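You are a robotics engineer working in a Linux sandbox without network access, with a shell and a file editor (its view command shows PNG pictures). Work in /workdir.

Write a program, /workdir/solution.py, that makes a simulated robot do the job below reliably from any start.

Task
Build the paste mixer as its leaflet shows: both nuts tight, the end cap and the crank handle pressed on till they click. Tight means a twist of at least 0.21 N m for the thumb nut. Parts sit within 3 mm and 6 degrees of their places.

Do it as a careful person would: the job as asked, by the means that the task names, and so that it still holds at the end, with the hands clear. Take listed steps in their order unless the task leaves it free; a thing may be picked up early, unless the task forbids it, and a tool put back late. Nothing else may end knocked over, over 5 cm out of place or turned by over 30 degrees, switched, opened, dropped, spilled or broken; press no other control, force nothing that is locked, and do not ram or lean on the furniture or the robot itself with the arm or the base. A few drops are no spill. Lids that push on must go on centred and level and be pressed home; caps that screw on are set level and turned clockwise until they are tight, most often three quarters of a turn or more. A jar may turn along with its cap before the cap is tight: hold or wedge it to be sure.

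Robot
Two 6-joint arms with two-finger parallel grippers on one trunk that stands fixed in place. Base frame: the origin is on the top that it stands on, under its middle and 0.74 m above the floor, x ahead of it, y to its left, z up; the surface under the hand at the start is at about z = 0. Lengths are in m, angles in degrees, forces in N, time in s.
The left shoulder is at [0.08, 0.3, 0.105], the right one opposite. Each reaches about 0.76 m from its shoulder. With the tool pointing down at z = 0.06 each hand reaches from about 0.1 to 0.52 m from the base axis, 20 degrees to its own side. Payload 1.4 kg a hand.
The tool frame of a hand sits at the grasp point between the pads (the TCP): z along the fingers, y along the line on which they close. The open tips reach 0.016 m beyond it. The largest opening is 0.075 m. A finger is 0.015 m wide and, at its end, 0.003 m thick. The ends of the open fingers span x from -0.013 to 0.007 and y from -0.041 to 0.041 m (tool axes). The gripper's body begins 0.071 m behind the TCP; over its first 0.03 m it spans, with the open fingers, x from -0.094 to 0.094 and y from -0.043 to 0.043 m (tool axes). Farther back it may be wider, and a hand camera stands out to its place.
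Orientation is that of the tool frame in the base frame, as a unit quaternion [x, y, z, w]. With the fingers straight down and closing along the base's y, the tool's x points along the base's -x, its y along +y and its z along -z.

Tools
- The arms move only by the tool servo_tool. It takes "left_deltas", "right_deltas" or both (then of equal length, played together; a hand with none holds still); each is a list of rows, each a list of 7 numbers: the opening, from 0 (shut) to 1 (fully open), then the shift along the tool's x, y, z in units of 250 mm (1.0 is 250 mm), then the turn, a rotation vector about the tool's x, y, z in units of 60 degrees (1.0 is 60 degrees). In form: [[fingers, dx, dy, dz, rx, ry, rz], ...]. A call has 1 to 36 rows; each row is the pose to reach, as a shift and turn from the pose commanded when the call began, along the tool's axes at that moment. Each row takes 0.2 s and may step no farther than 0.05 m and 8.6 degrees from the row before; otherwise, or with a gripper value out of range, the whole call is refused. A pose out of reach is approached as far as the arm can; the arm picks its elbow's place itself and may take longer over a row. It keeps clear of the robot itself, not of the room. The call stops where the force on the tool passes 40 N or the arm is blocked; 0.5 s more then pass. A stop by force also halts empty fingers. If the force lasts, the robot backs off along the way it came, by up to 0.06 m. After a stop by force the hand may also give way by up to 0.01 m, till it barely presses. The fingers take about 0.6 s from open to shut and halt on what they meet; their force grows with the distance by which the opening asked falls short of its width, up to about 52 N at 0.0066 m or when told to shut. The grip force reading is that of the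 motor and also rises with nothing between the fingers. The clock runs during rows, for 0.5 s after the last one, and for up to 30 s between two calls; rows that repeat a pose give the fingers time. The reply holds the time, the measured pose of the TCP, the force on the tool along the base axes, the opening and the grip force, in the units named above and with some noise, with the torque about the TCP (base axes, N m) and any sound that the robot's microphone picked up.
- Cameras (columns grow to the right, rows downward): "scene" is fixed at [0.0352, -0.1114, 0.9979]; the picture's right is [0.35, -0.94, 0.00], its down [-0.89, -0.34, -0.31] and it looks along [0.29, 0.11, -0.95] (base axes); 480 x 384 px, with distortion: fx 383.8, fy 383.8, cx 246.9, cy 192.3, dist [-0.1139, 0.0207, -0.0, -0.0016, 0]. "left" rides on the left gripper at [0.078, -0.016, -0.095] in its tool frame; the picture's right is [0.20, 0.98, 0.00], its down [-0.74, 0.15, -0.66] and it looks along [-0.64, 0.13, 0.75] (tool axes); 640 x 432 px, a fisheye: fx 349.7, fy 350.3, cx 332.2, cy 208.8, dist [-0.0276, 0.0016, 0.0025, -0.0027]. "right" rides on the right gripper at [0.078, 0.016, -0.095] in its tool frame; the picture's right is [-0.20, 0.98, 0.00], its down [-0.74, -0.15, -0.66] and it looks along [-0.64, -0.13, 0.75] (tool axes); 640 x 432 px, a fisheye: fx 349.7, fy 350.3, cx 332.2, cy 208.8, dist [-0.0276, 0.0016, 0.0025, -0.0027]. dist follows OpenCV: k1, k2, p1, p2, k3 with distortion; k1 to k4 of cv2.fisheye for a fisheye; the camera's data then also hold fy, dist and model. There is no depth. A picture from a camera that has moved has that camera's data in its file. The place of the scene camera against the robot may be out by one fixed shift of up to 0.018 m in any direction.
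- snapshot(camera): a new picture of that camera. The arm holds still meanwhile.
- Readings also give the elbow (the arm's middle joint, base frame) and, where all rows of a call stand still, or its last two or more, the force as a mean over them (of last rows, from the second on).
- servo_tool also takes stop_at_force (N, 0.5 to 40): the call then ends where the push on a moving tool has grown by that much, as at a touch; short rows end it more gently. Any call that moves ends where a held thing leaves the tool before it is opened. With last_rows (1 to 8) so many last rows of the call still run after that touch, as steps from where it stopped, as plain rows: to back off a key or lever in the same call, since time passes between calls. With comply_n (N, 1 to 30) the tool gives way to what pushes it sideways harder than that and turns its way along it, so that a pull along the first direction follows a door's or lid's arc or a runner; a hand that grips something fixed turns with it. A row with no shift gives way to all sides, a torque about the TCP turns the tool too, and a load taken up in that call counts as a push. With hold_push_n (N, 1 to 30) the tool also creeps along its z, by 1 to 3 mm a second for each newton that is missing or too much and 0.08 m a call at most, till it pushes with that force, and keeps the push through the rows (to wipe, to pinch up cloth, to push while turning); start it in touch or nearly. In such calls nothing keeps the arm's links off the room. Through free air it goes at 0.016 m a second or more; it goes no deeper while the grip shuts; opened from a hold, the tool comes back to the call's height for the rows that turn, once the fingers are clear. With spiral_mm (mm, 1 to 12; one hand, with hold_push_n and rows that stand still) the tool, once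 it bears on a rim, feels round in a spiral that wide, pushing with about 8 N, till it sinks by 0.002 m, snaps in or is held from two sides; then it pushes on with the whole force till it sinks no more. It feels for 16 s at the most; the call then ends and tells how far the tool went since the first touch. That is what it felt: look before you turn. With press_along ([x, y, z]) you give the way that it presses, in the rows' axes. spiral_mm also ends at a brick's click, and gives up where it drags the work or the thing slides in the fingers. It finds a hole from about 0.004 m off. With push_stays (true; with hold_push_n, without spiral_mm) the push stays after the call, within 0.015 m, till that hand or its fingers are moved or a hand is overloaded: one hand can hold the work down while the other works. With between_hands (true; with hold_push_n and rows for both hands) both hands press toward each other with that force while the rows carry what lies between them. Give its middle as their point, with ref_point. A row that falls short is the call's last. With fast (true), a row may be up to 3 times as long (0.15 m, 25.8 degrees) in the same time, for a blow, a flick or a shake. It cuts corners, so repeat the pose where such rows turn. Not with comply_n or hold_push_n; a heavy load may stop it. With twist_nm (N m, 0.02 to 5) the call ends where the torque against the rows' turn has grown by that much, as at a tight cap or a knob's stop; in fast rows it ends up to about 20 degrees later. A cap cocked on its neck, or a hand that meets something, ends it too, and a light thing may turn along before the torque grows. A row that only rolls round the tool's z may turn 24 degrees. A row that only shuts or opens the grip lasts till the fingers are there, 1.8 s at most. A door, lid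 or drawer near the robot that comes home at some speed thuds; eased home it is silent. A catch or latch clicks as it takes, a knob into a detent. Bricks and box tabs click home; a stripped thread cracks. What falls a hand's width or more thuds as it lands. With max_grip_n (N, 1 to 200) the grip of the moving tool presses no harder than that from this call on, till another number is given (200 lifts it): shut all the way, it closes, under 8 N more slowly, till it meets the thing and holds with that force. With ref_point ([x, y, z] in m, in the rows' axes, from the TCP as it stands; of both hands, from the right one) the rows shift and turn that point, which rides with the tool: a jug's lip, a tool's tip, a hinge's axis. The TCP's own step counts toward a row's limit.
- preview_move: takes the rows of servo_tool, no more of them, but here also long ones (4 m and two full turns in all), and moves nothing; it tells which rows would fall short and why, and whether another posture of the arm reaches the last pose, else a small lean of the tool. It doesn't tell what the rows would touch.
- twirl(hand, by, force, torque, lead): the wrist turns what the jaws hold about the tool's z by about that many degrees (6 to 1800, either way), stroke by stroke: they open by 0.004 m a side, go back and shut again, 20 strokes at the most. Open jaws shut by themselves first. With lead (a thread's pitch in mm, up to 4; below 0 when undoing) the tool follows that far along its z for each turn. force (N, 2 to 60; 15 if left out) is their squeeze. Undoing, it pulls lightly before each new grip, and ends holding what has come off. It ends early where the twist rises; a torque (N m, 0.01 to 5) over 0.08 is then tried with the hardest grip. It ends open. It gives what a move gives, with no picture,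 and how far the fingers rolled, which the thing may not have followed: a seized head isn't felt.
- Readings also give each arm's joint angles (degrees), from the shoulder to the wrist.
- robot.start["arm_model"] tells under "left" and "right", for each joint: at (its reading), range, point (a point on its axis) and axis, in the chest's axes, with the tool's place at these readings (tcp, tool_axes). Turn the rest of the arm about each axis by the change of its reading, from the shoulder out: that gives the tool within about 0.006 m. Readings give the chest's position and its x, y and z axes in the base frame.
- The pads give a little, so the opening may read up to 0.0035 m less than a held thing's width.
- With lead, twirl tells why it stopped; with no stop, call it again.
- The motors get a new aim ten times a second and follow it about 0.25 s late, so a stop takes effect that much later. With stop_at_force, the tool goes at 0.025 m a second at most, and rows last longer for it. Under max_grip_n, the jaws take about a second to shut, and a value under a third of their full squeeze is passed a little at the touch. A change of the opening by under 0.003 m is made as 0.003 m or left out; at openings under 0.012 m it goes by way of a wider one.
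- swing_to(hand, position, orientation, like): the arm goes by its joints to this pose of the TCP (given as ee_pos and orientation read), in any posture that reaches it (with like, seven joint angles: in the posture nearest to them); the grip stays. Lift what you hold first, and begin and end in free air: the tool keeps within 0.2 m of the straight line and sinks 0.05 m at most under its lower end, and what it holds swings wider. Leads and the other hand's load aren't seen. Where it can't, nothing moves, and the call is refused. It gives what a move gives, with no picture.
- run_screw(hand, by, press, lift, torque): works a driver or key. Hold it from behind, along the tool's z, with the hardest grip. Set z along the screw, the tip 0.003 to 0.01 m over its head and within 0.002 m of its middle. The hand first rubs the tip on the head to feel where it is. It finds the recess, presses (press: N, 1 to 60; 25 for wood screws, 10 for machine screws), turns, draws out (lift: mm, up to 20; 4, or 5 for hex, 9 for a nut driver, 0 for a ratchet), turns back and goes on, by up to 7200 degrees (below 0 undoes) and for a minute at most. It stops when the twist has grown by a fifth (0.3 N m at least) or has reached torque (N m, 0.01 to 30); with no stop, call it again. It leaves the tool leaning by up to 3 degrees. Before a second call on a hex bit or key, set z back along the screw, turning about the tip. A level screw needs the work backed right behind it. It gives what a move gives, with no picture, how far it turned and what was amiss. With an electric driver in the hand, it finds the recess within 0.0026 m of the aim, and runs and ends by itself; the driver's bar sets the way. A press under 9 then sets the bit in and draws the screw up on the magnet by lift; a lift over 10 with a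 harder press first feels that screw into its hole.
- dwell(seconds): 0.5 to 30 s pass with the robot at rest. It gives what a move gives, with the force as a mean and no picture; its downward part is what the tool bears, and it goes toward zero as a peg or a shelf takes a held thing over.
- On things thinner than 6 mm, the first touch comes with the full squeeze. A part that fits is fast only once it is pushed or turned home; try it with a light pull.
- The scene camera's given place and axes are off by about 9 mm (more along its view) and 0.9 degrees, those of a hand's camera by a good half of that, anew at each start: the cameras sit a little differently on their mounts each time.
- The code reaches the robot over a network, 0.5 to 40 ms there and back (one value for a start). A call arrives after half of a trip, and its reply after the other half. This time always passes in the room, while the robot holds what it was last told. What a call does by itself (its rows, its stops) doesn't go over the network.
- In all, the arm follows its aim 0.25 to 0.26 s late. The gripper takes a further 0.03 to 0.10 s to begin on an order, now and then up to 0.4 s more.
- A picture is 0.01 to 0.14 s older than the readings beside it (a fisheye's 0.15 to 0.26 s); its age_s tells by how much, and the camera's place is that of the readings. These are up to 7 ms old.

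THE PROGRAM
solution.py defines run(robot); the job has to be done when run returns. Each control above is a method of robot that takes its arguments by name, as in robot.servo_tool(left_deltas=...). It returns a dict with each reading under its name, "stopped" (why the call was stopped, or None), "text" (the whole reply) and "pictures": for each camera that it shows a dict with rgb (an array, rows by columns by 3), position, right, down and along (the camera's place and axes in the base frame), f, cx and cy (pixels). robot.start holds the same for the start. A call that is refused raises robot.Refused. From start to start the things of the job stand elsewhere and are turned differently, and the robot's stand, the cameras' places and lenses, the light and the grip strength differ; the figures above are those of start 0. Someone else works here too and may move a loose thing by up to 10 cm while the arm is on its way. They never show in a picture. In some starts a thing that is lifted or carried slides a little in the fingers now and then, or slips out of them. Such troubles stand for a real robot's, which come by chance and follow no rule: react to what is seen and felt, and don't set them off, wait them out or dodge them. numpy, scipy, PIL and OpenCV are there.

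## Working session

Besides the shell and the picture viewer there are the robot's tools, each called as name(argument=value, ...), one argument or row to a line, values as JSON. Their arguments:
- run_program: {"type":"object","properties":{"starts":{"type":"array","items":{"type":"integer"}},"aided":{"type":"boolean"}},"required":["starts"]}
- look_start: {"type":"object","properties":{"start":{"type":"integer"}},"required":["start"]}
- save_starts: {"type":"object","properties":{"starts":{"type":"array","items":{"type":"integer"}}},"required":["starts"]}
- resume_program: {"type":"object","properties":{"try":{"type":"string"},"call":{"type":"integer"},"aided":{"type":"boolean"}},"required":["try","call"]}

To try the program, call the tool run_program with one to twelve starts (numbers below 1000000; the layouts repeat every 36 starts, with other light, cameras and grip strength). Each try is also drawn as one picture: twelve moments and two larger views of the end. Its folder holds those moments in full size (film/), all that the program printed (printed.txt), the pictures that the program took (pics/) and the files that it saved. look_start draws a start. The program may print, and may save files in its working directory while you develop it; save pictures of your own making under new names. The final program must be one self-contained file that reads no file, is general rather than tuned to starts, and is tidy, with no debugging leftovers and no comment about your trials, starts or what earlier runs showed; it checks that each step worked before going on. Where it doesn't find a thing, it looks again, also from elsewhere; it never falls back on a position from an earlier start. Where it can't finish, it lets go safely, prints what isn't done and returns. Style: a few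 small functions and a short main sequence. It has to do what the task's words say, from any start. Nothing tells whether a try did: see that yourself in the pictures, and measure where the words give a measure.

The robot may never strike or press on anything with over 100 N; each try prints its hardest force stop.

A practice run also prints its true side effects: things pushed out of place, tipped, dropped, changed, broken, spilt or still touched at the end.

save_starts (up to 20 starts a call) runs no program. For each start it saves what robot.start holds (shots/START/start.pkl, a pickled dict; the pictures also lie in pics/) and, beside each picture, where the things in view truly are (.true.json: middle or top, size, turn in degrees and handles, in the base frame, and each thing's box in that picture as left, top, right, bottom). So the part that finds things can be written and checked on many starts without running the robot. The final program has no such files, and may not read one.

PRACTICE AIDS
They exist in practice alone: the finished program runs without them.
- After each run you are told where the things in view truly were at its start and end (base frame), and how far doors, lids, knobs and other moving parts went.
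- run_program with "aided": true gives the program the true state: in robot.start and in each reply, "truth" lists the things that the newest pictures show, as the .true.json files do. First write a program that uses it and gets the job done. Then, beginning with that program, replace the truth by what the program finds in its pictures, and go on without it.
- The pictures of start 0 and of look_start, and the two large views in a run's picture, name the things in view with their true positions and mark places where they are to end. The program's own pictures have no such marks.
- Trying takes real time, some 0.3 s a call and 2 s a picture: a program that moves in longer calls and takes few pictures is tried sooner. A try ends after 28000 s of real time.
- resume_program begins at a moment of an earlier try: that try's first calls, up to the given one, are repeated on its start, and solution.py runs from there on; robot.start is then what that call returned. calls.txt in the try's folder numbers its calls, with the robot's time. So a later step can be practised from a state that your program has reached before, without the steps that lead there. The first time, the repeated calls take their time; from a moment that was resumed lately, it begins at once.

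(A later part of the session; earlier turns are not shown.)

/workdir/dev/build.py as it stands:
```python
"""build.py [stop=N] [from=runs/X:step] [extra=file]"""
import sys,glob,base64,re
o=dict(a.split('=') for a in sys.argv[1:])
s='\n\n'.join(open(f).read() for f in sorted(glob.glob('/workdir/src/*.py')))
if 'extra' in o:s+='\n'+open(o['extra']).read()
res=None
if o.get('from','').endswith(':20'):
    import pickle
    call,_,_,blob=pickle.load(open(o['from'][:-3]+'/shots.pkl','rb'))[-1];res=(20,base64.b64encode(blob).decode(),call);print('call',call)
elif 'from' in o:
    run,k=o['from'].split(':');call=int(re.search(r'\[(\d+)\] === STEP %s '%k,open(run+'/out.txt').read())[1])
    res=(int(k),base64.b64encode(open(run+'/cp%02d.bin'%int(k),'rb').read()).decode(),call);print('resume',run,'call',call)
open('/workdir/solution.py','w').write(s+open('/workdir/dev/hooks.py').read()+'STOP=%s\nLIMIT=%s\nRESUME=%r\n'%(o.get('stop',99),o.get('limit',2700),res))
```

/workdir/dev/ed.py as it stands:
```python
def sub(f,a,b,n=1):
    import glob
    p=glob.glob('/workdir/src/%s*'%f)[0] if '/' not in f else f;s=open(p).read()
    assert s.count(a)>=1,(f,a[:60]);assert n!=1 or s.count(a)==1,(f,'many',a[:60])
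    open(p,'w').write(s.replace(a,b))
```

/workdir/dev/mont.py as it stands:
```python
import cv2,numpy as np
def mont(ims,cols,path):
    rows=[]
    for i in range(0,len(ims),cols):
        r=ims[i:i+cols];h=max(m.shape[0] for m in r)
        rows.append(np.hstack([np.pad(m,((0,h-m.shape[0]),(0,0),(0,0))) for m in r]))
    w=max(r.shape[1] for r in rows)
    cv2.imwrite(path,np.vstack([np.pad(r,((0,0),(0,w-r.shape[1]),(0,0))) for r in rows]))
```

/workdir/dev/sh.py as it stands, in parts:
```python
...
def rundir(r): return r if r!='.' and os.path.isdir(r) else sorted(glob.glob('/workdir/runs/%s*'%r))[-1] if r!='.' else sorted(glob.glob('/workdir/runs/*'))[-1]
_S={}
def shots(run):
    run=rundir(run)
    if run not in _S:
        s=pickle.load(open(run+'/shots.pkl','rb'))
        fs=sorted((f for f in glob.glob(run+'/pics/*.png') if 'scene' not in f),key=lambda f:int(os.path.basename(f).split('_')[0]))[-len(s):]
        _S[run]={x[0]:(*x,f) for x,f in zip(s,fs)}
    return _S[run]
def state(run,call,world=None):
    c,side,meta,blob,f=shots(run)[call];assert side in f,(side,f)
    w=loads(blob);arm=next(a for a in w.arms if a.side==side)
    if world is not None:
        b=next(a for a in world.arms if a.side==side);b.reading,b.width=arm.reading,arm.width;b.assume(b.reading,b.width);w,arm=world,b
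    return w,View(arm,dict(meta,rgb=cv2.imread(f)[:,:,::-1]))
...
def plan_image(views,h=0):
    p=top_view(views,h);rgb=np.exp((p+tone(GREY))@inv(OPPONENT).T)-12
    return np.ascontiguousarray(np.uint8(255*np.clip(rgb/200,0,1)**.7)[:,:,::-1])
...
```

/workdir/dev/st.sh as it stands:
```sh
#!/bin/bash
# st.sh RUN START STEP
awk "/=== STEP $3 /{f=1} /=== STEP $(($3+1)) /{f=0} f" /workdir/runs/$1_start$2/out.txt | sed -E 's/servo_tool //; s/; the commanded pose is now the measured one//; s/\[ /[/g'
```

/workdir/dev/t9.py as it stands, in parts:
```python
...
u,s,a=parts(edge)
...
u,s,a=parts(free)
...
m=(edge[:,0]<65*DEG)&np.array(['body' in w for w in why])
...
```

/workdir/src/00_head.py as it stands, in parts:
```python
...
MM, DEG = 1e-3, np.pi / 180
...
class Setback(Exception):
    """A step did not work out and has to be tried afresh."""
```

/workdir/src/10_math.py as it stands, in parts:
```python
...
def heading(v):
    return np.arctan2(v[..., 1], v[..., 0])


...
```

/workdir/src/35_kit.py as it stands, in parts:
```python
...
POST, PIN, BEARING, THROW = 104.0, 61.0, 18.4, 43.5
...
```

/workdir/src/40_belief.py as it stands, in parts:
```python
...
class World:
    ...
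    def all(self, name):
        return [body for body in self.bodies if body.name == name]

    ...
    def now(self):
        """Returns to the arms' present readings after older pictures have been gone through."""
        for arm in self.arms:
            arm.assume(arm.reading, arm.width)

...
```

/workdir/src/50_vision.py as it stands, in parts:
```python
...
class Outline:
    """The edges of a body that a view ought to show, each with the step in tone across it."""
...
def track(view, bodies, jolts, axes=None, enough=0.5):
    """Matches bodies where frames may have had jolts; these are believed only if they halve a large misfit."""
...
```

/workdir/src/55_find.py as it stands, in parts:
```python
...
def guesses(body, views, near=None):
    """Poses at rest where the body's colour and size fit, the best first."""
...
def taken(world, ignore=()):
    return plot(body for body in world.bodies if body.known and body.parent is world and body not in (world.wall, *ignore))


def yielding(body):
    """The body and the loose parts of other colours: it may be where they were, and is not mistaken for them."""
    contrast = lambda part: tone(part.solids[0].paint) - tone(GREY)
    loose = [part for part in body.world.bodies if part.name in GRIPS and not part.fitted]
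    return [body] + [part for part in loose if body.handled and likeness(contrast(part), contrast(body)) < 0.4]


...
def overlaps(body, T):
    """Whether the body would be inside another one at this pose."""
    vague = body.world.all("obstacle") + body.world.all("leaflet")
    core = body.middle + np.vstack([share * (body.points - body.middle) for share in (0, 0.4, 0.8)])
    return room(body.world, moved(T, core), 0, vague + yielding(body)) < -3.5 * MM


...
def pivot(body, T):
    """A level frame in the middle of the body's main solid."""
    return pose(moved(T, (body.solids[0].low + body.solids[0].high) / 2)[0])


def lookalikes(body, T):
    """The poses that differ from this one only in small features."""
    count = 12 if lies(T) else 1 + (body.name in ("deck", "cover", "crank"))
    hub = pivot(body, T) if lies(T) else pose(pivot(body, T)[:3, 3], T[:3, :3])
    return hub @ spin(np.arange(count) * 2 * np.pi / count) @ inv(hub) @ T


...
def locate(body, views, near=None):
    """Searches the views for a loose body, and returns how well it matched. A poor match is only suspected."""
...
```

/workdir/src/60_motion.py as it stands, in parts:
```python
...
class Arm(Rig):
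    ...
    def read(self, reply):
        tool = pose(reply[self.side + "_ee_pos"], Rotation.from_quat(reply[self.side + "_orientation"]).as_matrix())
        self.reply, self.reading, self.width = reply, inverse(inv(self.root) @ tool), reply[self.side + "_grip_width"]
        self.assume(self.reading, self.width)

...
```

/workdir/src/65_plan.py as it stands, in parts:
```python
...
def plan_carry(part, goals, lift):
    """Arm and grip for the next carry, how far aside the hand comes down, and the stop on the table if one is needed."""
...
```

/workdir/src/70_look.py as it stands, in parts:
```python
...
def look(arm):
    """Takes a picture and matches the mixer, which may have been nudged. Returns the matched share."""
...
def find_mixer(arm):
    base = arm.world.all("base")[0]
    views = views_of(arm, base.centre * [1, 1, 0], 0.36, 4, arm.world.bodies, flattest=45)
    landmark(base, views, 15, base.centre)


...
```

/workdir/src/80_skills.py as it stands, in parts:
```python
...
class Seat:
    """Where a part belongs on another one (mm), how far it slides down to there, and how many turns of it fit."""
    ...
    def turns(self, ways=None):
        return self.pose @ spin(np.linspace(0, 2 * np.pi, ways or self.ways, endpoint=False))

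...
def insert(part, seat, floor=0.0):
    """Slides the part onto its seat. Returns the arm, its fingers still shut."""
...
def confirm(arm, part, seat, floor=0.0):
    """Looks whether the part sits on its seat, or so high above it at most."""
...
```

```bash
cd /workdir && cat > dev/lk.py <<'E'
import sys,re;sys.path.insert(0,'/workdir/dev')
from sh import *
import sh
sh.note=lambda *a:None
for run in sys.argv[1:]:
    txt=open(rundir(run)+'/out.txt').read();out=[]
    fits=[(int(c),n) for c,n in re.findall(r'\[(\d+)\] FITTED ([a-z ]+)',txt)]
    S=sorted(shots(run))
    for c,n in fits:
        k=max(s for s in S if s<=c);w,v=state(run,k);v.arm.snap=lambda:v
        L=sum(Outline(v,b).length for b in w.framework)
        out.append((look(v.arm),c,n,int(L)))
    print(run,['%.2f %d %s%d'%o for o in sorted(out)[:3]],flush=True);sh._S.clear()
E
python3 dev/lk.py $(ls runs | grep -E "^04[58]_")
```

```text
045_start129 ['0.63 1287 handle 1146', '0.65 255 bowl 473', '0.65 1187 crank 326']
045_start130 ['0.61 552 small gear 259', '0.62 1025 cap 1117', '0.64 246 bowl 485']
045_start131 ['0.66 1093 handle 810', '0.67 986 crank 570', '0.69 488 beater 829']
045_start144 ['0.47 782 nut 374', '0.54 1106 handle 825', '0.54 301 bowl 493']
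045_start145 ['0.66 968 cap 1092', '0.66 1043 handle 1100', '0.72 203 long sleeve 1279']
045_start147 ['0.60 996 cap 1048', '0.62 1012 cap 1072', '0.65 1067 handle 736']
045_start153 ['0.50 823 nut 1334', '0.56 1076 handle 874', '0.59 281 bowl 479']
045_start158 ['0.52 267 bowl 466', '0.70 909 nut 1370', '0.70 848 nut 1279']
045_start160 ['0.59 260 bowl 464', '0.62 421 beater 868', '0.63 1176 handle 567']
045_start180 ['0.31 777 nut 297', '0.63 293 bowl 491', '0.66 517 beater 899']
045_start222 ['0.39 749 nut 353', '0.61 262 bowl 626', '0.65 1117 handle 959']
045_start237 ['0.67 1043 cap 980', '0.68 1115 handle 1164', '0.73 275 bowl 452']
048_start24 ['0.81 184 long sleeve 548', '0.91 400 bush 939', '0.91 239 long sleeve 602']
048_start27 ['0.64 449 beater 864', '0.65 1036 cap 819', '0.70 1115 handle 1022']
048_start28 ['0.51 1047 nut 680', '0.52 1241 crank 581', '0.59 286 bowl 495']
048_start35 ['0.62 1059 handle 1060', '0.63 951 crank 1118', '0.65 424 beater 907']
048_start60 ['0.01 978 nut 1465', '0.71 635 small gear 473', '0.72 883 nut 385']
048_start61 ['0.65 994 cap 1136', '0.65 1011 cap 1126', '0.66 1066 handle 1139']
048_start65 ['0.69 986 nut 1369', '0.69 929 nut 1313', '0.72 178 long sleeve 950']
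048_start68 []
048_start69 ['0.64 1188 handle 767', '0.71 176 long sleeve 1238', '0.72 362 bush 761']
048_start70 ['0.59 1020 cap 1105', '0.62 1122 handle 1099', '0.67 1001 cap 962']
048_start71 ['0.51 988 crank 768', '0.58 897 nut 980', '0.60 1041 cap 1073']
048_start96 ['0.54 1055 handle 906', '0.60 1036 handle 1446', '0.61 992 cap 1233']
```

```bash
cd /workdir && cat > /tmp/e.py <<'E'
import sys;sys.path.insert(0,'/workdir/dev')
from ed import sub
sub('80','''    look(arm)
    share = track(arm.view, [part], {part: jolt})
''','''    if look(arm) < 0.25:
        find_mixer(arm)
    share = track(arm.view, [part], {part: jolt})
''')
sub('80','''    if not tight:
        raise Setback("the nut does not get tight")
    confirm(arm, nut, seat)
''','''    nut.fitted = tight
    confirm(arm, nut, seat, 0 if tight else 9 * MM)
    if not tight:
        raise Setback("the nut does not get tight")
''')
E
python3 /tmp/e.py; dev/st.sh 048 24 6 | cut -c1-170 | head -50; python3 - <<'E'
import sys;sys.path.insert(0,'/workdir/dev')
from sh import *
print([ (c,s[1][0]) for c,s in shots('048_start24').items() if 440<c<600])
E
```

```text
[(441, 'l'), (444, 'l'), (448, 'l'), (451, 'l'), (456, 'l'), (460, 'l'), (465, 'l'), (468, 'l'), (471, 'l'), (474, 'l'), (477, 'l'), (480, 'l'), (483, 'l'), (486, 'l'), (489, 'l'), (492, 'l'), (495, 'l'), (498, 'l'), (501, 'l'), (504, 'l'), (507, 'l'), (510, 'l'), (513, 'l'), (516, 'l'), (519, 'l'), (522, 'l'), (525, 'l'), (528, 'l'), (531, 'l'), (534, 'l'), (537, 'l'), (540, 'l'), (544, 'r'), (547, 'r'), (550, 'r'), (553, 'r'), (556, 'r'), (559, 'r'), (562, 'r'), (565, 'r'), (568, 'r'), (571, 'r'), (574, 'r'), (577, 'r'), (580, 'r'), (583, 'r'), (586, 'r'), (589, 'r'), (592, 'r'), (596, 'l'), (599, 'l')]
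```

```bash
cd /workdir && dev/st.sh 048 24 5 | cut -c1-170 | head -30; python3 dev/sh.py 048_start24 3 300 460 465 468 471 483 486 489 
```

```text
[400] === STEP 5 beater t 434 real 573 cpu 48
[400] plan beater left cost 5.0 2 tilt 58 aside 0
[404] seen 0.95
[407] seen 0.94
[412] gripped beater width 7.1 off [-0.2 -0.2 -1. ] | err [0.6 -1. -0.7] tilt 83/83 dyaw 2
[415] held 0.93 [0. 0.3 -0.5 -0. -0.1 0. ] w 7.0 mixer 0.82 | err [-0.6 -1.8 -0.4] tilt 83/83 dyaw 4
[419] held 0.16 [-0. -0. -0. 0. -0. -0.] w 6.8 mixer 0.94 | err [11.5 -18. 3.2] tilt 1/33 dyaw -1
[419] SETBACK the beater sits badly in the fingers
[435] locate beater 0.92 (array([221.1, 411.3, 7.8]), True)
[444] locate beater 0.72 (array([217.9, 409.9, 7.6]), True)
[444] plan beater left cost 2.7 2 tilt 44 aside 0
[448] seen 0.85
[451] seen 0.88
[457] gripped beater width 7.0 off [1. 0.7 -0.1] | err [-2.1 -0.1 -0.4] tilt 83/83 dyaw 0
[460] held 0.89 [0.4 0.3 0.2 -0.5 1.2 0.6] w 7.0 mixer 0.98 | err [0. -0.9 0.4] tilt 84/83 dyaw 1
[461] !! stopped in row 9 (left hand): the held thing left the tool
[461] SETBACK stopped in row 9 (left hand): the held thing left the tool
[462] drift [0.2 0.2 0.9 -0. 0.1 0.2]
[463] after [0.2 0.2 0.9 -0. 0.1 0.2]
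[471] locate beater 0.29 (array([76.9, 366.2, 8. ]), True)
[480] locate beater 0.2 (array([500.2, 104.4, 7.9]), True)
[489] locate beater 0.44 (array([182.4, 507.1, 7.9]), True)
[593] locate beater 0.3 (array([312. , 267.4, 8.1]), True)
[593] SETBACK the beater is nowhere to be seen
[602] locate beater 0.23 (array([88.3, 225.5, 8. ]), True)
[611] locate beater 0.0 (array([88.3, 225.5, 8. ]), True)
[620] locate beater 0.25 (array([165.5, 486.9, 7.9]), True)
[724] locate beater 0.33 (array([273.6, 158.6, 8. ]), True)
[724] SETBACK the beater is nowhere to be seen
[733] locate beater 0.21 (array([161.1, 129.8, 8. ]), True)
```

View /workdir/view/m.png

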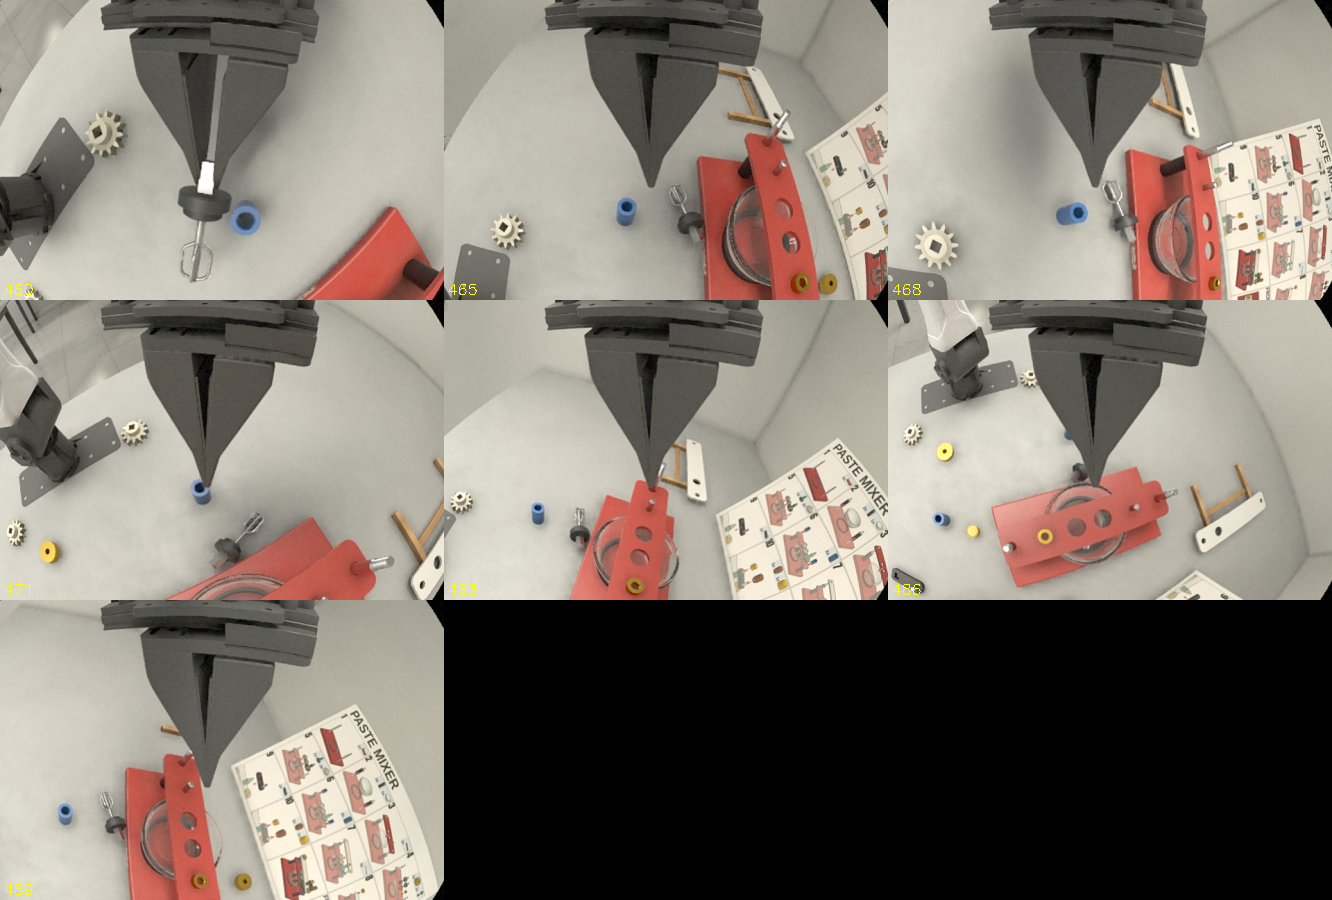

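```bash
cd /workdir && cat > /tmp/b24.py <<'E'
import sys,re;sys.path.insert(0,'/workdir/dev')
from sh import *
import sh
r='048_start24'
w,v=state(r,471);V=[state(r,c,w)[1] for c in (465,468,471)]
b=[b for b in w.all('beater') if b.handled][0];b.known=False
G=guesses(b,V,np.array([.22,.43,0]))
for T in G[:10]: print(np.int32(pivot(b,T)[:3,3]/MM),round(heading(T[:3,2])/DEG),overlaps(b,T))
locate(b,V,np.array([.22,.43,0]))
im=plan_image(V,.015);im[taken(w,yielding(b))]//=2
cv2.imwrite('/workdir/view/m.png',cv2.resize(im[60:220,400:600],None,fx=4,fy=4))
E
python3 /tmp/b24.py
```

```text
[281 456  15] 120 True
[326 398  31] 40 True
[ 92 421  15] 80 False
[199 263  15] 40 False
[212 461  15] 80 False
[149 593  15] 20 False
[272 494  15] 100 False
[351 403  93] 20 False
locate beater 0.29 (array([ 76.85, 366.26,   8.03]), True)
```

```bash
cd /workdir && cat > /tmp/e.py <<'E'
import sys;sys.path.insert(0,'/workdir/dev')
from ed import sub
sub('55','''    for guess in [T for T in guesses(body, views, near)[:60] if not overlaps(body, T)][:8 + 8 * body.handled]:
''','''    possible = [T for T in guesses(body, views, near)[:60] if not all(overlaps(body, U) for U in lookalikes(body, T))]
    for guess in possible[:8 + 8 * body.handled]:
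''')
E
python3 /tmp/e.py; cat >> /tmp/b24.py <<'E'
w.now()
d=w.all('deck')[0];seat=Seat(d,-BEARING,-50,56,ways=12)
t=time.time();plan_carry(b,seat.turns(),seat.depth);print(time.time()-t)
E
python3 /tmp/b24.py | tail -3
```

```text
locate beater 0.75 (array([269.65, 509.18,   7.77]), True)
plan beater left cost 11.6 stop 30 tilt 90 aside 0
6.450397968292236
```

```bash
cd /workdir && python3 dev/final.py && cp solution.py bak/final_050.py && cp -r src bak/src_050 && python3 dev/build.py limit=5000
```

```text
undefined set()
unused {None, '_'}
attrs never read set()
2045 lines; longest 129
[]
```

run_program(
  starts=[348,356,324,339,352,357,359,350,354,355,331,336],
  aided=true,
)

```text
start 348: the program ran to its end; ended at 1358 s after 1216 calls; force stops 0; side effects: none; picture: runs/050_start348/film.png
truly, at the start (base frame, m): mixer base middle [0.367, 0.421, 0.066], turned -93.0 degrees; mixer bowl middle [0.167, 0.637, 0.024], turned -130.0 degrees; gear deck middle [0.381, 0.728, 0.024], turned -72.0 degrees; gear cover middle [0.491, 0.724, 0.015], turned -92.0 degrees; long sleeve middle [0.245, 0.239, 0.028], turned 34.0 degrees; short sleeve middle [0.294, 0.214, 0.015], turned 36.0 degrees; beater middle [0.227, 0.324, 0.013], turned -172.0 degrees; small gear middle [0.131, 0.18, 0.01], turned 57.0 degrees; long sleeve middle [0.47, 0.409, 0.028], turned -39.0 degrees; short sleeve middle [0.239, 0.466, 0.015], turned -134.0 degrees; beater middle [0.45, 0.007, 0.013], turned -116.0 degrees; small gear middle [0.087, 0.425, 0.01], turned 69.0 degrees; bush middle [0.546, 0.098, 0.004], turned -41.0 degrees; drive gear middle [0.228, 0.043, 0.035], turned 59.0 degrees; crank arm middle [0.374, 0.105, 0.015], turned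 55.0 degrees; thumb nut middle [0.187, 0.244, 0.007], turned 0.0 degrees
truly, at the end (base frame, m): mixer base middle [0.367, 0.421, 0.066], turned -93.0 degrees; mixer bowl middle [0.367, 0.42, 0.04], turned -161.0 degrees; gear deck middle [0.368, 0.421, 0.085], turned -93.0 degrees; gear cover middle [0.367, 0.422, 0.11], turned -93.0 degrees; long sleeve middle [0.363, 0.317, 0.044], turned 16.0 degrees; short sleeve middle [0.362, 0.318, 0.093], turned -41.0 degrees; beater middle [0.369, 0.44, 0.064], turned 118.0 degrees; small gear middle [0.369, 0.44, 0.095], turned 28.0 degrees; long sleeve middle [0.372, 0.525, 0.044], turned -11.0 degrees; short sleeve middle [0.372, 0.525, 0.093], turned 164.0 degrees; small gear middle [0.367, 0.403, 0.095], turned 44.0 degrees; drive gear middle [0.364, 0.36, 0.12], turned 174.0 degrees; crank arm middle [0.362, 0.338, 0.148], turned -96.0 degrees; thumb nut middle [0.362, 0.317, 0.12], turned -173.0 degrees; thumb nut middle [0.372, 0.525, 0.12], turned -55.0 degrees; crank handle middle [0.359, 0.314, 0.157], turned -129.0 degrees
Setback: the small gear cannot reach its place in this grip
Setback: the cap was not where it had been seen
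The paste mixer is built.

start 356: the program ran to its end; ended at 1266 s after 1134 calls; force stops 0; side effects: none; picture: runs/050_start356/film.png
truly, at the start (base frame, m): mixer base middle [0.355, 0.53, 0.066], turned -90.0 degrees; mixer bowl middle [0.118, 0.684, 0.024], turned 11.0 degrees; gear deck middle [0.358, 0.828, 0.025], turned -97.0 degrees; gear cover middle [0.439, 0.819, 0.015], turned -97.0 degrees; long sleeve middle [0.503, 0.608, 0.028], turned 73.0 degrees; short sleeve middle [0.239, 0.57, 0.015], turned 101.0 degrees; beater middle [0.54, 0.198, 0.013], turned -66.0 degrees; small gear middle [0.482, 0.461, 0.01], turned -75.0 degrees; long sleeve middle [0.509, 0.555, 0.028], turned 40.0 degrees; short sleeve middle [0.219, 0.516, 0.015], turned -50.0 degrees; beater middle [0.391, 0.346, 0.013], turned -34.0 degrees; small gear middle [0.335, 0.215, 0.01], turned 48.0 degrees; bush middle [0.223, 0.117, 0.004], turned -85.0 degrees; drive gear middle [0.258, 0.192, 0.035], turned -97.0 degrees; thumb nut middle [0.286, 0.341, 0.007], turned 98.0 degrees; thumb nut middle [0.183, 0.23, 0.007], turned 50.0 degrees
truly, at the end (base frame, m): mixer base middle [0.355, 0.53, 0.066], turned -90.0 degrees; mixer bowl middle [0.353, 0.53, 0.04], turned -16.0 degrees; gear deck middle [0.355, 0.53, 0.085], turned -90.0 degrees; gear cover middle [0.354, 0.53, 0.11], turned -90.0 degrees; short sleeve middle [0.355, 0.634, 0.093], turned 101.0 degrees; small gear middle [0.355, 0.512, 0.095], turned -14.0 degrees; long sleeve middle [0.355, 0.426, 0.044], turned 25.0 degrees; short sleeve middle [0.355, 0.426, 0.093], turned -40.0 degrees; small gear middle [0.355, 0.548, 0.095], turned 151.0 degrees; drive gear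 middle [0.355, 0.469, 0.12], turned -91.0 degrees; crank arm middle [0.354, 0.447, 0.148], turned -91.0 degrees; thumb nut middle [0.355, 0.634, 0.12], turned 168.0 degrees; thumb nut middle [0.355, 0.426, 0.12], turned -92.0 degrees; crank handle middle [0.353, 0.423, 0.157], turned -69.0 degrees; end cap middle [0.354, 0.468, 0.153], turned 53.0 degrees; flask middle [0.26, -0.545, 0.028], turned -90.0 degrees
The paste mixer is built.

start 324: the program ran to its end; ended at 1282 s after 1101 calls; force stops 0; side effects: none; picture: runs/050_start324/film.png
truly, at the start (base frame, m): mixer base middle [0.335, 0.132, 0.066], turned -88.0 degrees; mixer bowl middle [0.278, 0.436, 0.024], turned 8.0 degrees; gear deck middle [0.406, 0.403, 0.025], turned -86.0 degrees; gear cover middle [0.487, 0.408, 0.015], turned -86.0 degrees; long sleeve middle [0.297, -0.124, 0.028], turned 178.0 degrees; short sleeve middle [0.183, 0.185, 0.015], turned 25.0 degrees; beater middle [0.38, -0.106, 0.013], turned -2.0 degrees; small gear middle [0.498, 0.086, 0.01], turned -151.0 degrees; long sleeve middle [0.438, 0.03, 0.028], turned 55.0 degrees; short sleeve middle [0.218, 0.043, 0.015], turned 65.0 degrees; beater middle [0.529, -0.167, 0.013], turned 48.0 degrees; small gear middle [0.166, -0.127, 0.01], turned -129.0 degrees; bush middle [0.295, -0.245, 0.004], turned -142.0 degrees; drive gear middle [0.201, -0.025, 0.035], turned -39.0 degrees; crank arm middle [0.16, -0.247, 0.015], turned -177.0 degrees; thumb nut middle [0.505, 0.193, 0.007], turned -31.0 degrees
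truly, at the end (base frame, m): mixer base middle [0.335, 0.132, 0.066], turned -87.0 degrees; mixer bowl middle [0.334, 0.132, 0.04], turned -111.0 degrees; gear deck middle [0.335, 0.132, 0.085], turned -87.0 degrees; gear cover middle [0.335, 0.133, 0.11], turned -88.0 degrees; drive gear middle [0.338, 0.071, 0.121], turned 4.0 degrees; crank arm middle [0.339, 0.048, 0.148], turned -86.0 degrees; thumb nut middle [0.339, 0.028, 0.12], turned -80.0 degrees; thumb nut middle [0.33, 0.236, 0.12], turned 88.0 degrees; crank handle middle [0.341, 0.025, 0.157], turned 167.0 degrees; end cap middle [0.338, 0.07, 0.153], turned 88.0 degrees; column middle [0.265, -0.435, 0.024], turned -90.0 degrees; boiler middle [0.27, -0.54, 0.033], turned -90.0 degrees; dome middle [0.365, -0.455, 0.029], turned -90.0 degrees; petal basket middle [0.375, -0.55, 0.025], turned -90.0 degrees; plate rest middle [0.446, 0.405, 0.006], turned -86.0 degrees; swan neck middle [0.465, -0.48, 0.058], turned -90.0 degrees
The paste mixer is built.

start 339: the program ran to its end; ended at 1307 s after 1172 calls; force stops 0; side effects: none; picture: runs/050_start339/film.png
truly, at the start (base frame, m): mixer base middle [0.358, 0.134, 0.066], turned -85.0 degrees; mixer bowl middle [0.203, 0.421, 0.024], turned 174.0 degrees; gear deck middle [0.411, 0.423, 0.025], turned -86.0 degrees; gear cover middle [0.492, 0.429, 0.015], turned -86.0 degrees; long sleeve middle [0.22, 0.166, 0.028], turned -180.0 degrees; short sleeve middle [0.171, 0.06, 0.015], turned -91.0 degrees; beater middle [0.505, 0.19, 0.013], turned -73.0 degrees; small gear middle [0.059, -0.144, 0.01], turned -94.0 degrees; long sleeve middle [0.47, 0.075, 0.028], turned -24.0 degrees; short sleeve middle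 [0.261, -0.174, 0.015], turned -41.0 degrees; beater middle [0.292, -0.047, 0.013], turned 80.0 degrees; small gear middle [0.125, -0.06, 0.01], turned -90.0 degrees; drive gear middle [0.233, 0.087, 0.035], turned 26.0 degrees; crank arm middle [0.533, -0.152, 0.015], turned 99.0 degrees; thumb nut middle [0.252, -0.241, 0.007], turned 75.0 degrees; thumb nut middle [0.497, -0.266, 0.007], turned -94.0 degrees
truly, at the end (base frame, m): mixer base middle [0.358, 0.134, 0.066], turned -85.0 degrees; mixer bowl middle [0.358, 0.134, 0.04], turned 27.0 degrees; gear deck middle [0.358, 0.134, 0.085], turned -85.0 degrees; gear cover middle [0.358, 0.134, 0.11], turned -85.0 degrees; small gear middle [0.357, 0.153, 0.095], turned 5.0 degrees; long sleeve middle [0.368, 0.031, 0.044], turned -34.0 degrees; short sleeve middle [0.367, 0.03, 0.093], turned -36.0 degrees; small gear middle [0.36, 0.115, 0.095], turned -70.0 degrees; drive gear middle [0.363, 0.073, 0.12], turned 6.0 degrees; crank arm middle [0.365, 0.051, 0.148], turned -84.0 degrees; thumb nut middle [0.349, 0.238, 0.12], turned 119.0 degrees; thumb nut middle [0.367, 0.03, 0.12], turned -67.0 degrees; crank handle middle [0.367, 0.027, 0.157], turned -68.0 degrees; end cap middle [0.363, 0.072, 0.153], turned -129.0 degrees; column middle [0.265, -0.435, 0.024], turned -90.0 degrees; boiler middle [0.27, -0.54, 0.033], turned -90.0 degrees
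The paste mixer is built.

start 352: the program ran to its end; ended at 1562 s after 1389 calls; force stops 0; side effects: none; picture: runs/050_start352/film.png
truly, at the start (base frame, m): mixer base middle [0.412, 0.113, 0.066], turned 89.0 degrees; mixer bowl middle [0.271, 0.351, 0.024], turned -84.0 degrees; gear deck middle [0.411, 0.382, 0.025], turned -88.0 degrees; gear cover middle [0.493, 0.385, 0.015], turned -88.0 degrees; long sleeve middle [0.261, 0.222, 0.028], turned 59.0 degrees; beater middle [0.287, -0.213, 0.013], turned 28.0 degrees; small gear middle [0.167, 0.126, 0.01], turned 165.0 degrees; long sleeve middle [0.287, 0.016, 0.028], turned -5.0 degrees; beater middle [0.397, -0.18, 0.013], turned 120.0 degrees; small gear middle [0.542, -0.133, 0.01], turned -124.0 degrees; bush middle [0.16, -0.108, 0.004], turned -171.0 degrees; drive gear middle [0.176, 0.033, 0.035], turned 80.0 degrees; crank arm middle [0.357, -0.098, 0.015], turned 60.0 degrees; thumb nut middle [0.304, 0.138, 0.007], turned -164.0 degrees; thumb nut middle [0.248, -0.066, 0.007], turned -57.0 degrees; crank handle middle [0.508, 0.038, 0.011], turned -89.0 degrees
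truly, at the end (base frame, m): mixer base middle [0.412, 0.113, 0.066], turned 89.0 degrees; mixer bowl middle [0.412, 0.112, 0.04], turned 154.0 degrees; gear deck middle [0.412, 0.112, 0.085], turned -91.0 degrees; gear cover middle [0.412, 0.114, 0.11], turned -91.0 degrees; short sleeve middle [0.414, 0.217, 0.093], turned -175.0 degrees; beater middle [0.411, 0.094, 0.064], turned 134.0 degrees; small gear middle [0.411, 0.094, 0.095], turned -132.0 degrees; long sleeve middle [0.41, 0.009, 0.044], turned 24.0 degrees; short sleeve middle [0.41, 0.009, 0.093], turned 118.0 degrees; beater middle [0.412, 0.131, 0.064], turned 144.0 degrees; small gear middle [0.412, 0.131, 0.095], turned -36.0 degrees; drive gear middle [0.411, 0.052, 0.12], turned 86.0 degrees; crank arm middle [0.409, 0.03, 0.148], turned -94.0 degrees; thumb nut middle [0.414, 0.217, 0.12], turned -125.0 degrees; thumb nut middle [0.41, 0.009, 0.12], turned -51.0 degrees; crank handle middle [0.408, 0.007, 0.158], turned -59.0 degrees
Setback: the small gear was not where it had been seen
Setback: stopped in row 4 (left hand): the held thing left the tool; the commanded pose is now the measured one
The paste mixer is built.

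start 357: the program ran to its end; ended at 1858 s after 1464 calls; force stops 0; side effects: none; picture: runs/050_start357/film.png
truly, at the start (base frame, m): mixer base middle [0.41, 0.132, 0.066], turned 89.0 degrees; mixer bowl middle [0.202, 0.34, 0.024], turned -128.0 degrees; gear deck middle [0.382, 0.426, 0.025], turned -76.0 degrees; gear cover middle [0.462, 0.447, 0.015], turned -76.0 degrees; long sleeve middle [0.275, 0.085, 0.028], turned -44.0 degrees; beater middle [0.373, -0.28, 0.013], turned 95.0 degrees; small gear middle [0.039, -0.117, 0.01], turned 47.0 degrees; short sleeve middle [0.248, 0.19, 0.015], turned 137.0 degrees; beater middle [0.353, -0.027, 0.013], turned 44.0 degrees; small gear middle [0.284, 0.025, 0.01], turned 99.0 degrees; bush middle [0.393, -0.211, 0.004], turned -32.0 degrees; drive gear middle [0.29, -0.171, 0.035], turned 25.0 degrees; crank arm middle [0.231, 0.023, 0.015], turned 84.0 degrees; thumb nut middle [0.38, -0.1, 0.007], turned 4.0 degrees; thumb nut middle [0.206, -0.125, 0.007], turned 170.0 degrees; end cap middle [0.295, -0.071, 0.007], turned 176.0 degrees
truly, at the end (base frame, m): mixer base middle [0.41, 0.132, 0.066], turned 89.0 degrees; mixer bowl middle [0.407, 0.133, 0.04], turned 72.0 degrees; gear deck middle [0.513, 0.069, 0.023], turned -94.0 degrees; gear cover middle [0.462, 0.447, 0.015], turned -76.0 degrees; long sleeve middle [0.412, 0.236, 0.044], turned -38.0 degrees; short sleeve middle [0.151, 0.168, 0.015], turned 56.0 degrees; beater middle [0.402, 0.136, 0.035], turned 102.0 degrees; small gear middle [0.039, -0.117, 0.01], turned 47.0 degrees; long sleeve middle [0.408, 0.028, 0.044], turned 140.0 degrees; short sleeve middle [0.248, 0.19, 0.015], turned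 137.0 degrees; beater middle [0.529, 0.079, 0.017], turned -130.0 degrees; small gear middle [0.284, 0.025, 0.01], turned 99.0 degrees; bush middle [0.508, 0.008, 0.02], turned 64.0 degrees; drive gear middle [0.29, -0.171, 0.035], turned 25.0 degrees; crank arm middle [0.231, 0.023, 0.015], turned 84.0 degrees; thumb nut middle [0.38, -0.1, 0.007], turned 4.0 degrees
Setback: the bush cannot reach its place in this grip
Setback: the beater does not go down
Setback: the mixer was not where it had been seen
Setback: the mixer was not where it had been seen
Setback: the mixer was not where it had been seen
Setback: the mixer was not where it had been seen
Setback: the mixer was not where it had been seen
Setback: the mixer was not where it had been seen
Setback: the beater is nowhere to be seen
Setback: the beater is nowhere to be seen
Setback: the beater is nowhere to be seen
Not done: the beater and all that follows it.

start 359: the program ran to its end; ended at 1399 s after 1175 calls; force stops 0; side effects: none; picture: runs/050_start359/film.png
truly, at the start (base frame, m): mixer base middle [0.365, -0.166, 0.066], turned -91.0 degrees; mixer bowl middle [0.283, 0.057, 0.024], turned -87.0 degrees; gear deck middle [0.392, 0.093, 0.025], turned -88.0 degrees; gear cover middle [0.474, 0.095, 0.015], turned -88.0 degrees; long sleeve middle [0.177, -0.094, 0.028], turned 99.0 degrees; short sleeve middle [0.107, -0.063, 0.015], turned -142.0 degrees; beater middle [0.36, -0.353, 0.013], turned 51.0 degrees; small gear middle [0.274, -0.613, 0.01], turned 14.0 degrees; long sleeve middle [0.229, 0.168, 0.028], turned -147.0 degrees; beater middle [0.522, -0.543, 0.013], turned 19.0 degrees; small gear middle [0.251, -0.395, 0.01], turned 95.0 degrees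; bush middle [0.516, -0.292, 0.004], turned -46.0 degrees; drive gear middle [0.371, -0.459, 0.035], turned -43.0 degrees; crank arm middle [0.513, -0.117, 0.015], turned -150.0 degrees; thumb nut middle [0.245, -0.28, 0.007], turned -19.0 degrees; thumb nut middle [0.13, -0.468, 0.007], turned 159.0 degrees
truly, at the end (base frame, m): mixer base middle [0.365, -0.166, 0.066], turned -91.0 degrees; mixer bowl middle [0.365, -0.166, 0.04], turned -105.0 degrees; gear deck middle [0.365, -0.166, 0.085], turned -91.0 degrees; gear cover middle [0.474, 0.095, 0.015], turned -88.0 degrees; long sleeve middle [0.367, -0.063, 0.044], turned 113.0 degrees; short sleeve middle [0.107, -0.063, 0.015], turned -142.0 degrees; beater middle [0.366, -0.148, 0.064], turned 90.0 degrees; small gear middle [0.274, -0.613, 0.01], turned 14.0 degrees; long sleeve middle [0.363, -0.27, 0.044], turned 151.0 degrees; short sleeve middle [0.26, -0.087, 0.015], turned 167.0 degrees; beater middle [0.365, -0.185, 0.064], turned 74.0 degrees; small gear middle [0.365, -0.185, 0.096], turned -106.0 degrees; drive gear middle [0.364, -0.227, 0.121], turned -1.0 degrees; crank arm middle [0.513, -0.117, 0.015], turned -150.0 degrees; thumb nut middle [0.245, -0.28, 0.007], turned -19.0 degrees; thumb nut middle [0.13, -0.468, 0.007], turned 159.0 degrees
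Setback: the drive gear was not where it had been seen
Setback: no free way for the arm
Setback: no free way for the arm
Setback: no free way for the arm
Setback: no free way for the arm
Setback: no free way for the arm
Setback: the small gear is nowhere to be seen
Setback: the small gear is nowhere to be seen
Setback: the small gear is nowhere to be seen
Setback: the small gear is nowhere to be seen
Setback: the small gear is nowhere to be seen
Not done: the small gear and all that follows it.

start 350: the program ran to its end; ended at 1366 s after 1188 calls; force stops 0; side effects: none; picture: runs/050_start350/film.png
truly, at the start (base frame, m): mixer base middle [0.362, 0.133, 0.066], turned -93.0 degrees; mixer bowl middle [0.169, 0.424, 0.024], turned -72.0 degrees; gear deck middle [0.413, 0.409, 0.025], turned -92.0 degrees; gear cover middle [0.495, 0.407, 0.015], turned -92.0 degrees; long sleeve middle [0.493, 0.095, 0.028], turned -10.0 degrees; short sleeve middle [0.506, 0.143, 0.015], turned 108.0 degrees; beater middle [0.32, -0.041, 0.013], turned -139.0 degrees; small gear middle [0.246, -0.215, 0.01], turned -129.0 degrees; long sleeve middle [0.237, -0.023, 0.028], turned -110.0 degrees; short sleeve middle [0.257, 0.119, 0.015], turned -7.0 degrees; beater middle [0.47, -0.23, 0.013], turned 8.0 degrees; small gear middle [0.38, -0.351, 0.01], turned -55.0 degrees; bush middle [0.364, -0.179, 0.004], turned 177.0 degrees; drive gear middle [0.29, -0.119, 0.035], turned -80.0 degrees; crank arm middle [0.498, -0.021, 0.015], turned -29.0 degrees; thumb nut middle [0.223, -0.096, 0.007], turned -149.0 degrees
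truly, at the end (base frame, m): mixer base middle [0.362, 0.133, 0.066], turned -93.0 degrees; mixer bowl middle [0.361, 0.134, 0.04], turned 119.0 degrees; gear deck middle [0.362, 0.133, 0.085], turned -93.0 degrees; gear cover middle [0.362, 0.134, 0.11], turned -93.0 degrees; short sleeve middle [0.357, 0.03, 0.093], turned 75.0 degrees; drive gear middle [0.359, 0.072, 0.12], turned -100.0 degrees; crank arm middle [0.355, 0.05, 0.148], turned -100.0 degrees; thumb nut middle [0.357, 0.029, 0.12], turned -143.0 degrees; thumb nut middle [0.366, 0.237, 0.12], turned 4.0 degrees; crank handle middle [0.351, 0.027, 0.157], turned 64.0 degrees; end cap middle [0.359, 0.071, 0.153], turned 14.0 degrees; column middle [0.265, -0.435, 0.024], turned -90.0 degrees; boiler middle [0.27, -0.54, 0.033], turned -90.0 degrees; dome middle [0.365, -0.455, 0.029], turned -90.0 degrees; petal basket middle [0.375, -0.55, 0.025], turned -90.0 degrees; swan neck middle [0.465, -0.48, 0.058], turned -90.0 degrees
Setback: the drive gear was not where it had been seen
The paste mixer is built.

start 354: the program ran to its end; ended at 1321 s after 1137 calls; force stops 0; side effects: none; picture: runs/050_start354/film.png
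truly, at the start (base frame, m): mixer base middle [0.36, 0.125, 0.066], turned -93.0 degrees; mixer bowl middle [0.196, 0.426, 0.024], turned -84.0 degrees; gear deck middle [0.384, 0.398, 0.025], turned -80.0 degrees; gear cover middle [0.464, 0.412, 0.015], turned -80.0 degrees; long sleeve middle [0.157, 0.174, 0.028], turned -156.0 degrees; short sleeve middle [0.49, -0.014, 0.015], turned 72.0 degrees; beater middle [0.223, -0.24, 0.013], turned 36.0 degrees; small gear middle [0.359, -0.162, 0.01], turned -66.0 degrees; long sleeve middle [0.123, 0.104, 0.028], turned 113.0 degrees; short sleeve middle [0.287, -0.058, 0.015], turned 8.0 degrees; beater middle [0.24, -0.139, 0.013], turned -124.0 degrees; small gear middle [0.373, -0.069, 0.01], turned -121.0 degrees; bush middle [0.489, -0.189, 0.004], turned -40.0 degrees; drive gear middle [0.11, 0.022, 0.035], turned 96.0 degrees; crank arm middle [0.501, 0.125, 0.015], turned 132.0 degrees; thumb nut middle [0.248, 0.214, 0.007], turned 156.0 degrees
truly, at the end (base frame, m): mixer base middle [0.36, 0.126, 0.066], turned -93.0 degrees; mixer bowl middle [0.36, 0.126, 0.04], turned -132.0 degrees; gear deck middle [0.361, 0.125, 0.085], turned -93.0 degrees; gear cover middle [0.361, 0.125, 0.11], turned -93.0 degrees; drive gear middle [0.358, 0.063, 0.121], turned -177.0 degrees; crank arm middle [0.359, 0.041, 0.148], turned -87.0 degrees; thumb nut middle [0.365, 0.229, 0.12], turned -171.0 degrees; thumb nut middle [0.356, 0.022, 0.12], turned -137.0 degrees; crank handle middle [0.361, 0.017, 0.156], turned 164.0 degrees; end cap middle [0.358, 0.062, 0.153], turned 45.0 degrees; column middle [0.265, -0.435, 0.024], turned -90.0 degrees; boiler middle [0.27, -0.54, 0.033], turned -90.0 degrees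; dome middle [0.365, -0.455, 0.029], turned -90.0 degrees; plate rest middle [0.423, 0.405, 0.006], turned -80.0 degrees; petal basket middle [0.375, -0.55, 0.025], turned -90.0 degrees; swan neck middle [0.465, -0.48, 0.058], turned -90.0 degrees
Setback: the bush was not where it had been seen
The paste mixer is built.

start 355: the program ran to its end; ended at 1267 s after 1159 calls; force stops 0; side effects: none; picture: runs/050_start355/film.png
truly, at the start (base frame, m): mixer base middle [0.355, 0.13, 0.066], turned -90.0 degrees; mixer bowl middle [0.21, 0.387, 0.024], turned -9.0 degrees; gear deck middle [0.397, 0.451, 0.025], turned -96.0 degrees; gear cover middle [0.479, 0.442, 0.015], turned -96.0 degrees; long sleeve middle [0.235, 0.173, 0.028], turned -136.0 degrees; short sleeve middle [0.119, -0.125, 0.015], turned -68.0 degrees; beater middle [0.475, 0.025, 0.013], turned -26.0 degrees; small gear middle [0.212, 0.028, 0.01], turned 90.0 degrees; long sleeve middle [0.506, 0.155, 0.028], turned 121.0 degrees; short sleeve middle [0.461, 0.172, 0.015], turned 118.0 degrees; beater middle [0.265, -0.142, 0.013], turned 80.0 degrees; small gear middle [0.358, -0.108, 0.01], turned 89.0 degrees; bush middle [0.465, -0.248, 0.004], turned 111.0 degrees; drive gear middle [0.134, 0.065, 0.035], turned 120.0 degrees; crank arm middle [0.303, -0.049, 0.015], turned 95.0 degrees; thumb nut middle [0.181, 0.153, 0.007], turned -175.0 degrees
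truly, at the end (base frame, m): mixer base middle [0.355, 0.13, 0.066], turned -90.0 degrees; mixer bowl middle [0.355, 0.131, 0.04], turned -38.0 degrees; gear deck middle [0.355, 0.13, 0.085], turned -90.0 degrees; gear cover middle [0.355, 0.13, 0.11], turned -90.0 degrees; short sleeve middle [0.355, 0.026, 0.093], turned -53.0 degrees; beater middle [0.355, 0.149, 0.064], turned 41.0 degrees; small gear middle [0.356, 0.112, 0.095], turned 133.0 degrees; long sleeve middle [0.355, 0.026, 0.044], turned 105.0 degrees; beater middle [0.355, 0.112, 0.064], turned 134.0 degrees; drive gear middle [0.355, 0.069, 0.121], turned -179.0 degrees; crank arm middle [0.355, 0.046, 0.148], turned -89.0 degrees; thumb nut middle [0.355, 0.026, 0.12], turned 163.0 degrees; crank handle middle [0.356, 0.022, 0.156], turned -137.0 degrees; end cap middle [0.355, 0.067, 0.153], turned -128.0 degrees; column middle [0.265, -0.435, 0.024], turned -90.0 degrees; boiler middle [0.27, -0.54, 0.033], turned -90.0 degrees
The paste mixer is built.

start 331: the program ran to its end; ended at 1309 s after 1135 calls; force stops 0; side effects: none; picture: runs/050_start331/film.png
truly, at the start (base frame, m): mixer base middle [0.346, -0.016, 0.066], turned -92.0 degrees; mixer bowl middle [0.227, 0.202, 0.024], turned 170.0 degrees; gear deck middle [0.399, 0.319, 0.024], turned 97.0 degrees; gear cover middle [0.476, 0.268, 0.015], turned -90.0 degrees; long sleeve middle [0.236, 0.09, 0.028], turned 42.0 degrees; short sleeve middle [0.153, -0.152, 0.015], turned 147.0 degrees; beater middle [0.338, -0.186, 0.013], turned 77.0 degrees; small gear middle [0.141, -0.235, 0.01], turned -164.0 degrees; long sleeve middle [0.246, -0.019, 0.028], turned -147.0 degrees; short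 sleeve middle [0.416, 0.148, 0.015], turned 178.0 degrees; beater middle [0.278, -0.237, 0.013], turned -109.0 degrees; small gear middle [0.477, 0.021, 0.01], turned 132.0 degrees; bush middle [0.21, 0.034, 0.004], turned 146.0 degrees; drive gear middle [0.429, -0.486, 0.035], turned -113.0 degrees; crank arm middle [0.346, -0.308, 0.015], turned 54.0 degrees; thumb nut middle [0.21, -0.084, 0.007], turned 111.0 degrees
truly, at the end (base frame, m): mixer base middle [0.345, -0.016, 0.066], turned -92.0 degrees; mixer bowl middle [0.345, -0.017, 0.04], turned 166.0 degrees; gear deck middle [0.345, -0.016, 0.085], turned -92.0 degrees; gear cover middle [0.346, -0.016, 0.11], turned -92.0 degrees; long sleeve middle [0.349, 0.088, 0.044], turned 41.0 degrees; short sleeve middle [0.342, -0.12, 0.093], turned 100.0 degrees; beater middle [0.346, 0.001, 0.064], turned 118.0 degrees; small gear middle [0.346, 0.001, 0.095], turned -62.0 degrees; long sleeve middle [0.343, -0.12, 0.044], turned -163.0 degrees; short sleeve middle [0.349, 0.088, 0.093], turned 162.0 degrees; beater middle [0.345, -0.034, 0.064], turned -107.0 degrees; small gear middle [0.345, -0.034, 0.095], turned 163.0 degrees; drive gear middle [0.344, -0.078, 0.12], turned -2.0 degrees; crank arm middle [0.343, -0.099, 0.148], turned -92.0 degrees; thumb nut middle [0.342, -0.12, 0.12], turned 72.0 degrees; thumb nut middle [0.349, 0.088, 0.12], turned 70.0 degrees
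Setback: the drive gear was not where it had been seen
The paste mixer is built.

start 336: the program ran to its end; ended at 1396 s after 1195 calls; force stops 0; side effects: none; picture: runs/050_start336/film.png
truly, at the start (base frame, m): mixer base middle [0.361, 0.081, 0.066], turned -92.0 degrees; mixer bowl middle [0.204, 0.352, 0.024], turned 0.0 degrees; gear deck middle [0.41, 0.376, 0.025], turned -86.0 degrees; gear cover middle [0.491, 0.383, 0.015], turned -86.0 degrees; long sleeve middle [0.139, -0.039, 0.028], turned 21.0 degrees; short sleeve middle [0.345, 0.378, 0.015], turned -15.0 degrees; beater middle [0.486, 0.094, 0.013], turned 137.0 degrees; small gear middle [0.363, -0.162, 0.01], turned 58.0 degrees; long sleeve middle [0.205, 0.201, 0.028], turned -160.0 degrees; short sleeve middle [0.291, -0.151, 0.015], turned 104.0 degrees; beater middle [0.261, -0.093, 0.013], turned 95.0 degrees; small gear middle [0.168, 0.117, 0.01], turned -77.0 degrees; bush middle [0.075, -0.007, 0.004], turned 63.0 degrees; drive gear middle [0.216, -0.251, 0.035], turned 61.0 degrees; crank arm middle [0.491, -0.041, 0.015], turned -11.0 degrees; thumb nut middle [0.246, 0.069, 0.007], turned 22.0 degrees
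truly, at the end (base frame, m): mixer base middle [0.361, 0.081, 0.066], turned -92.0 degrees; mixer bowl middle [0.36, 0.081, 0.04], turned -139.0 degrees; gear deck middle [0.361, 0.081, 0.085], turned -92.0 degrees; gear cover middle [0.361, 0.081, 0.11], turned -92.0 degrees; long sleeve middle [0.358, -0.022, 0.044], turned -11.0 degrees; short sleeve middle [0.357, -0.022, 0.093], turned 102.0 degrees; drive gear middle [0.359, 0.019, 0.121], turned -178.0 degrees; crank arm middle [0.36, -0.003, 0.148], turned -88.0 degrees; thumb nut middle [0.364, 0.185, 0.12], turned 42.0 degrees; thumb nut middle [0.358, -0.023, 0.12], turned 86.0 degrees; crank handle middle [0.361, -0.027, 0.157], turned -164.0 degrees; end cap middle [0.359, 0.018, 0.153], turned -109.0 degrees; column middle [0.265, -0.485, 0.024], turned -90.0 degrees; dome middle [0.365, -0.505, 0.029], turned -90.0 degrees; boiler middle [0.27, -0.59, 0.033], turned -90.0 degrees; plate rest middle [0.45, 0.379, 0.006], turned -86.0 degrees
Setback: the drive gear was not where it had been seen
Setback: the nut was not where it had been seen
The paste mixer is built.
```

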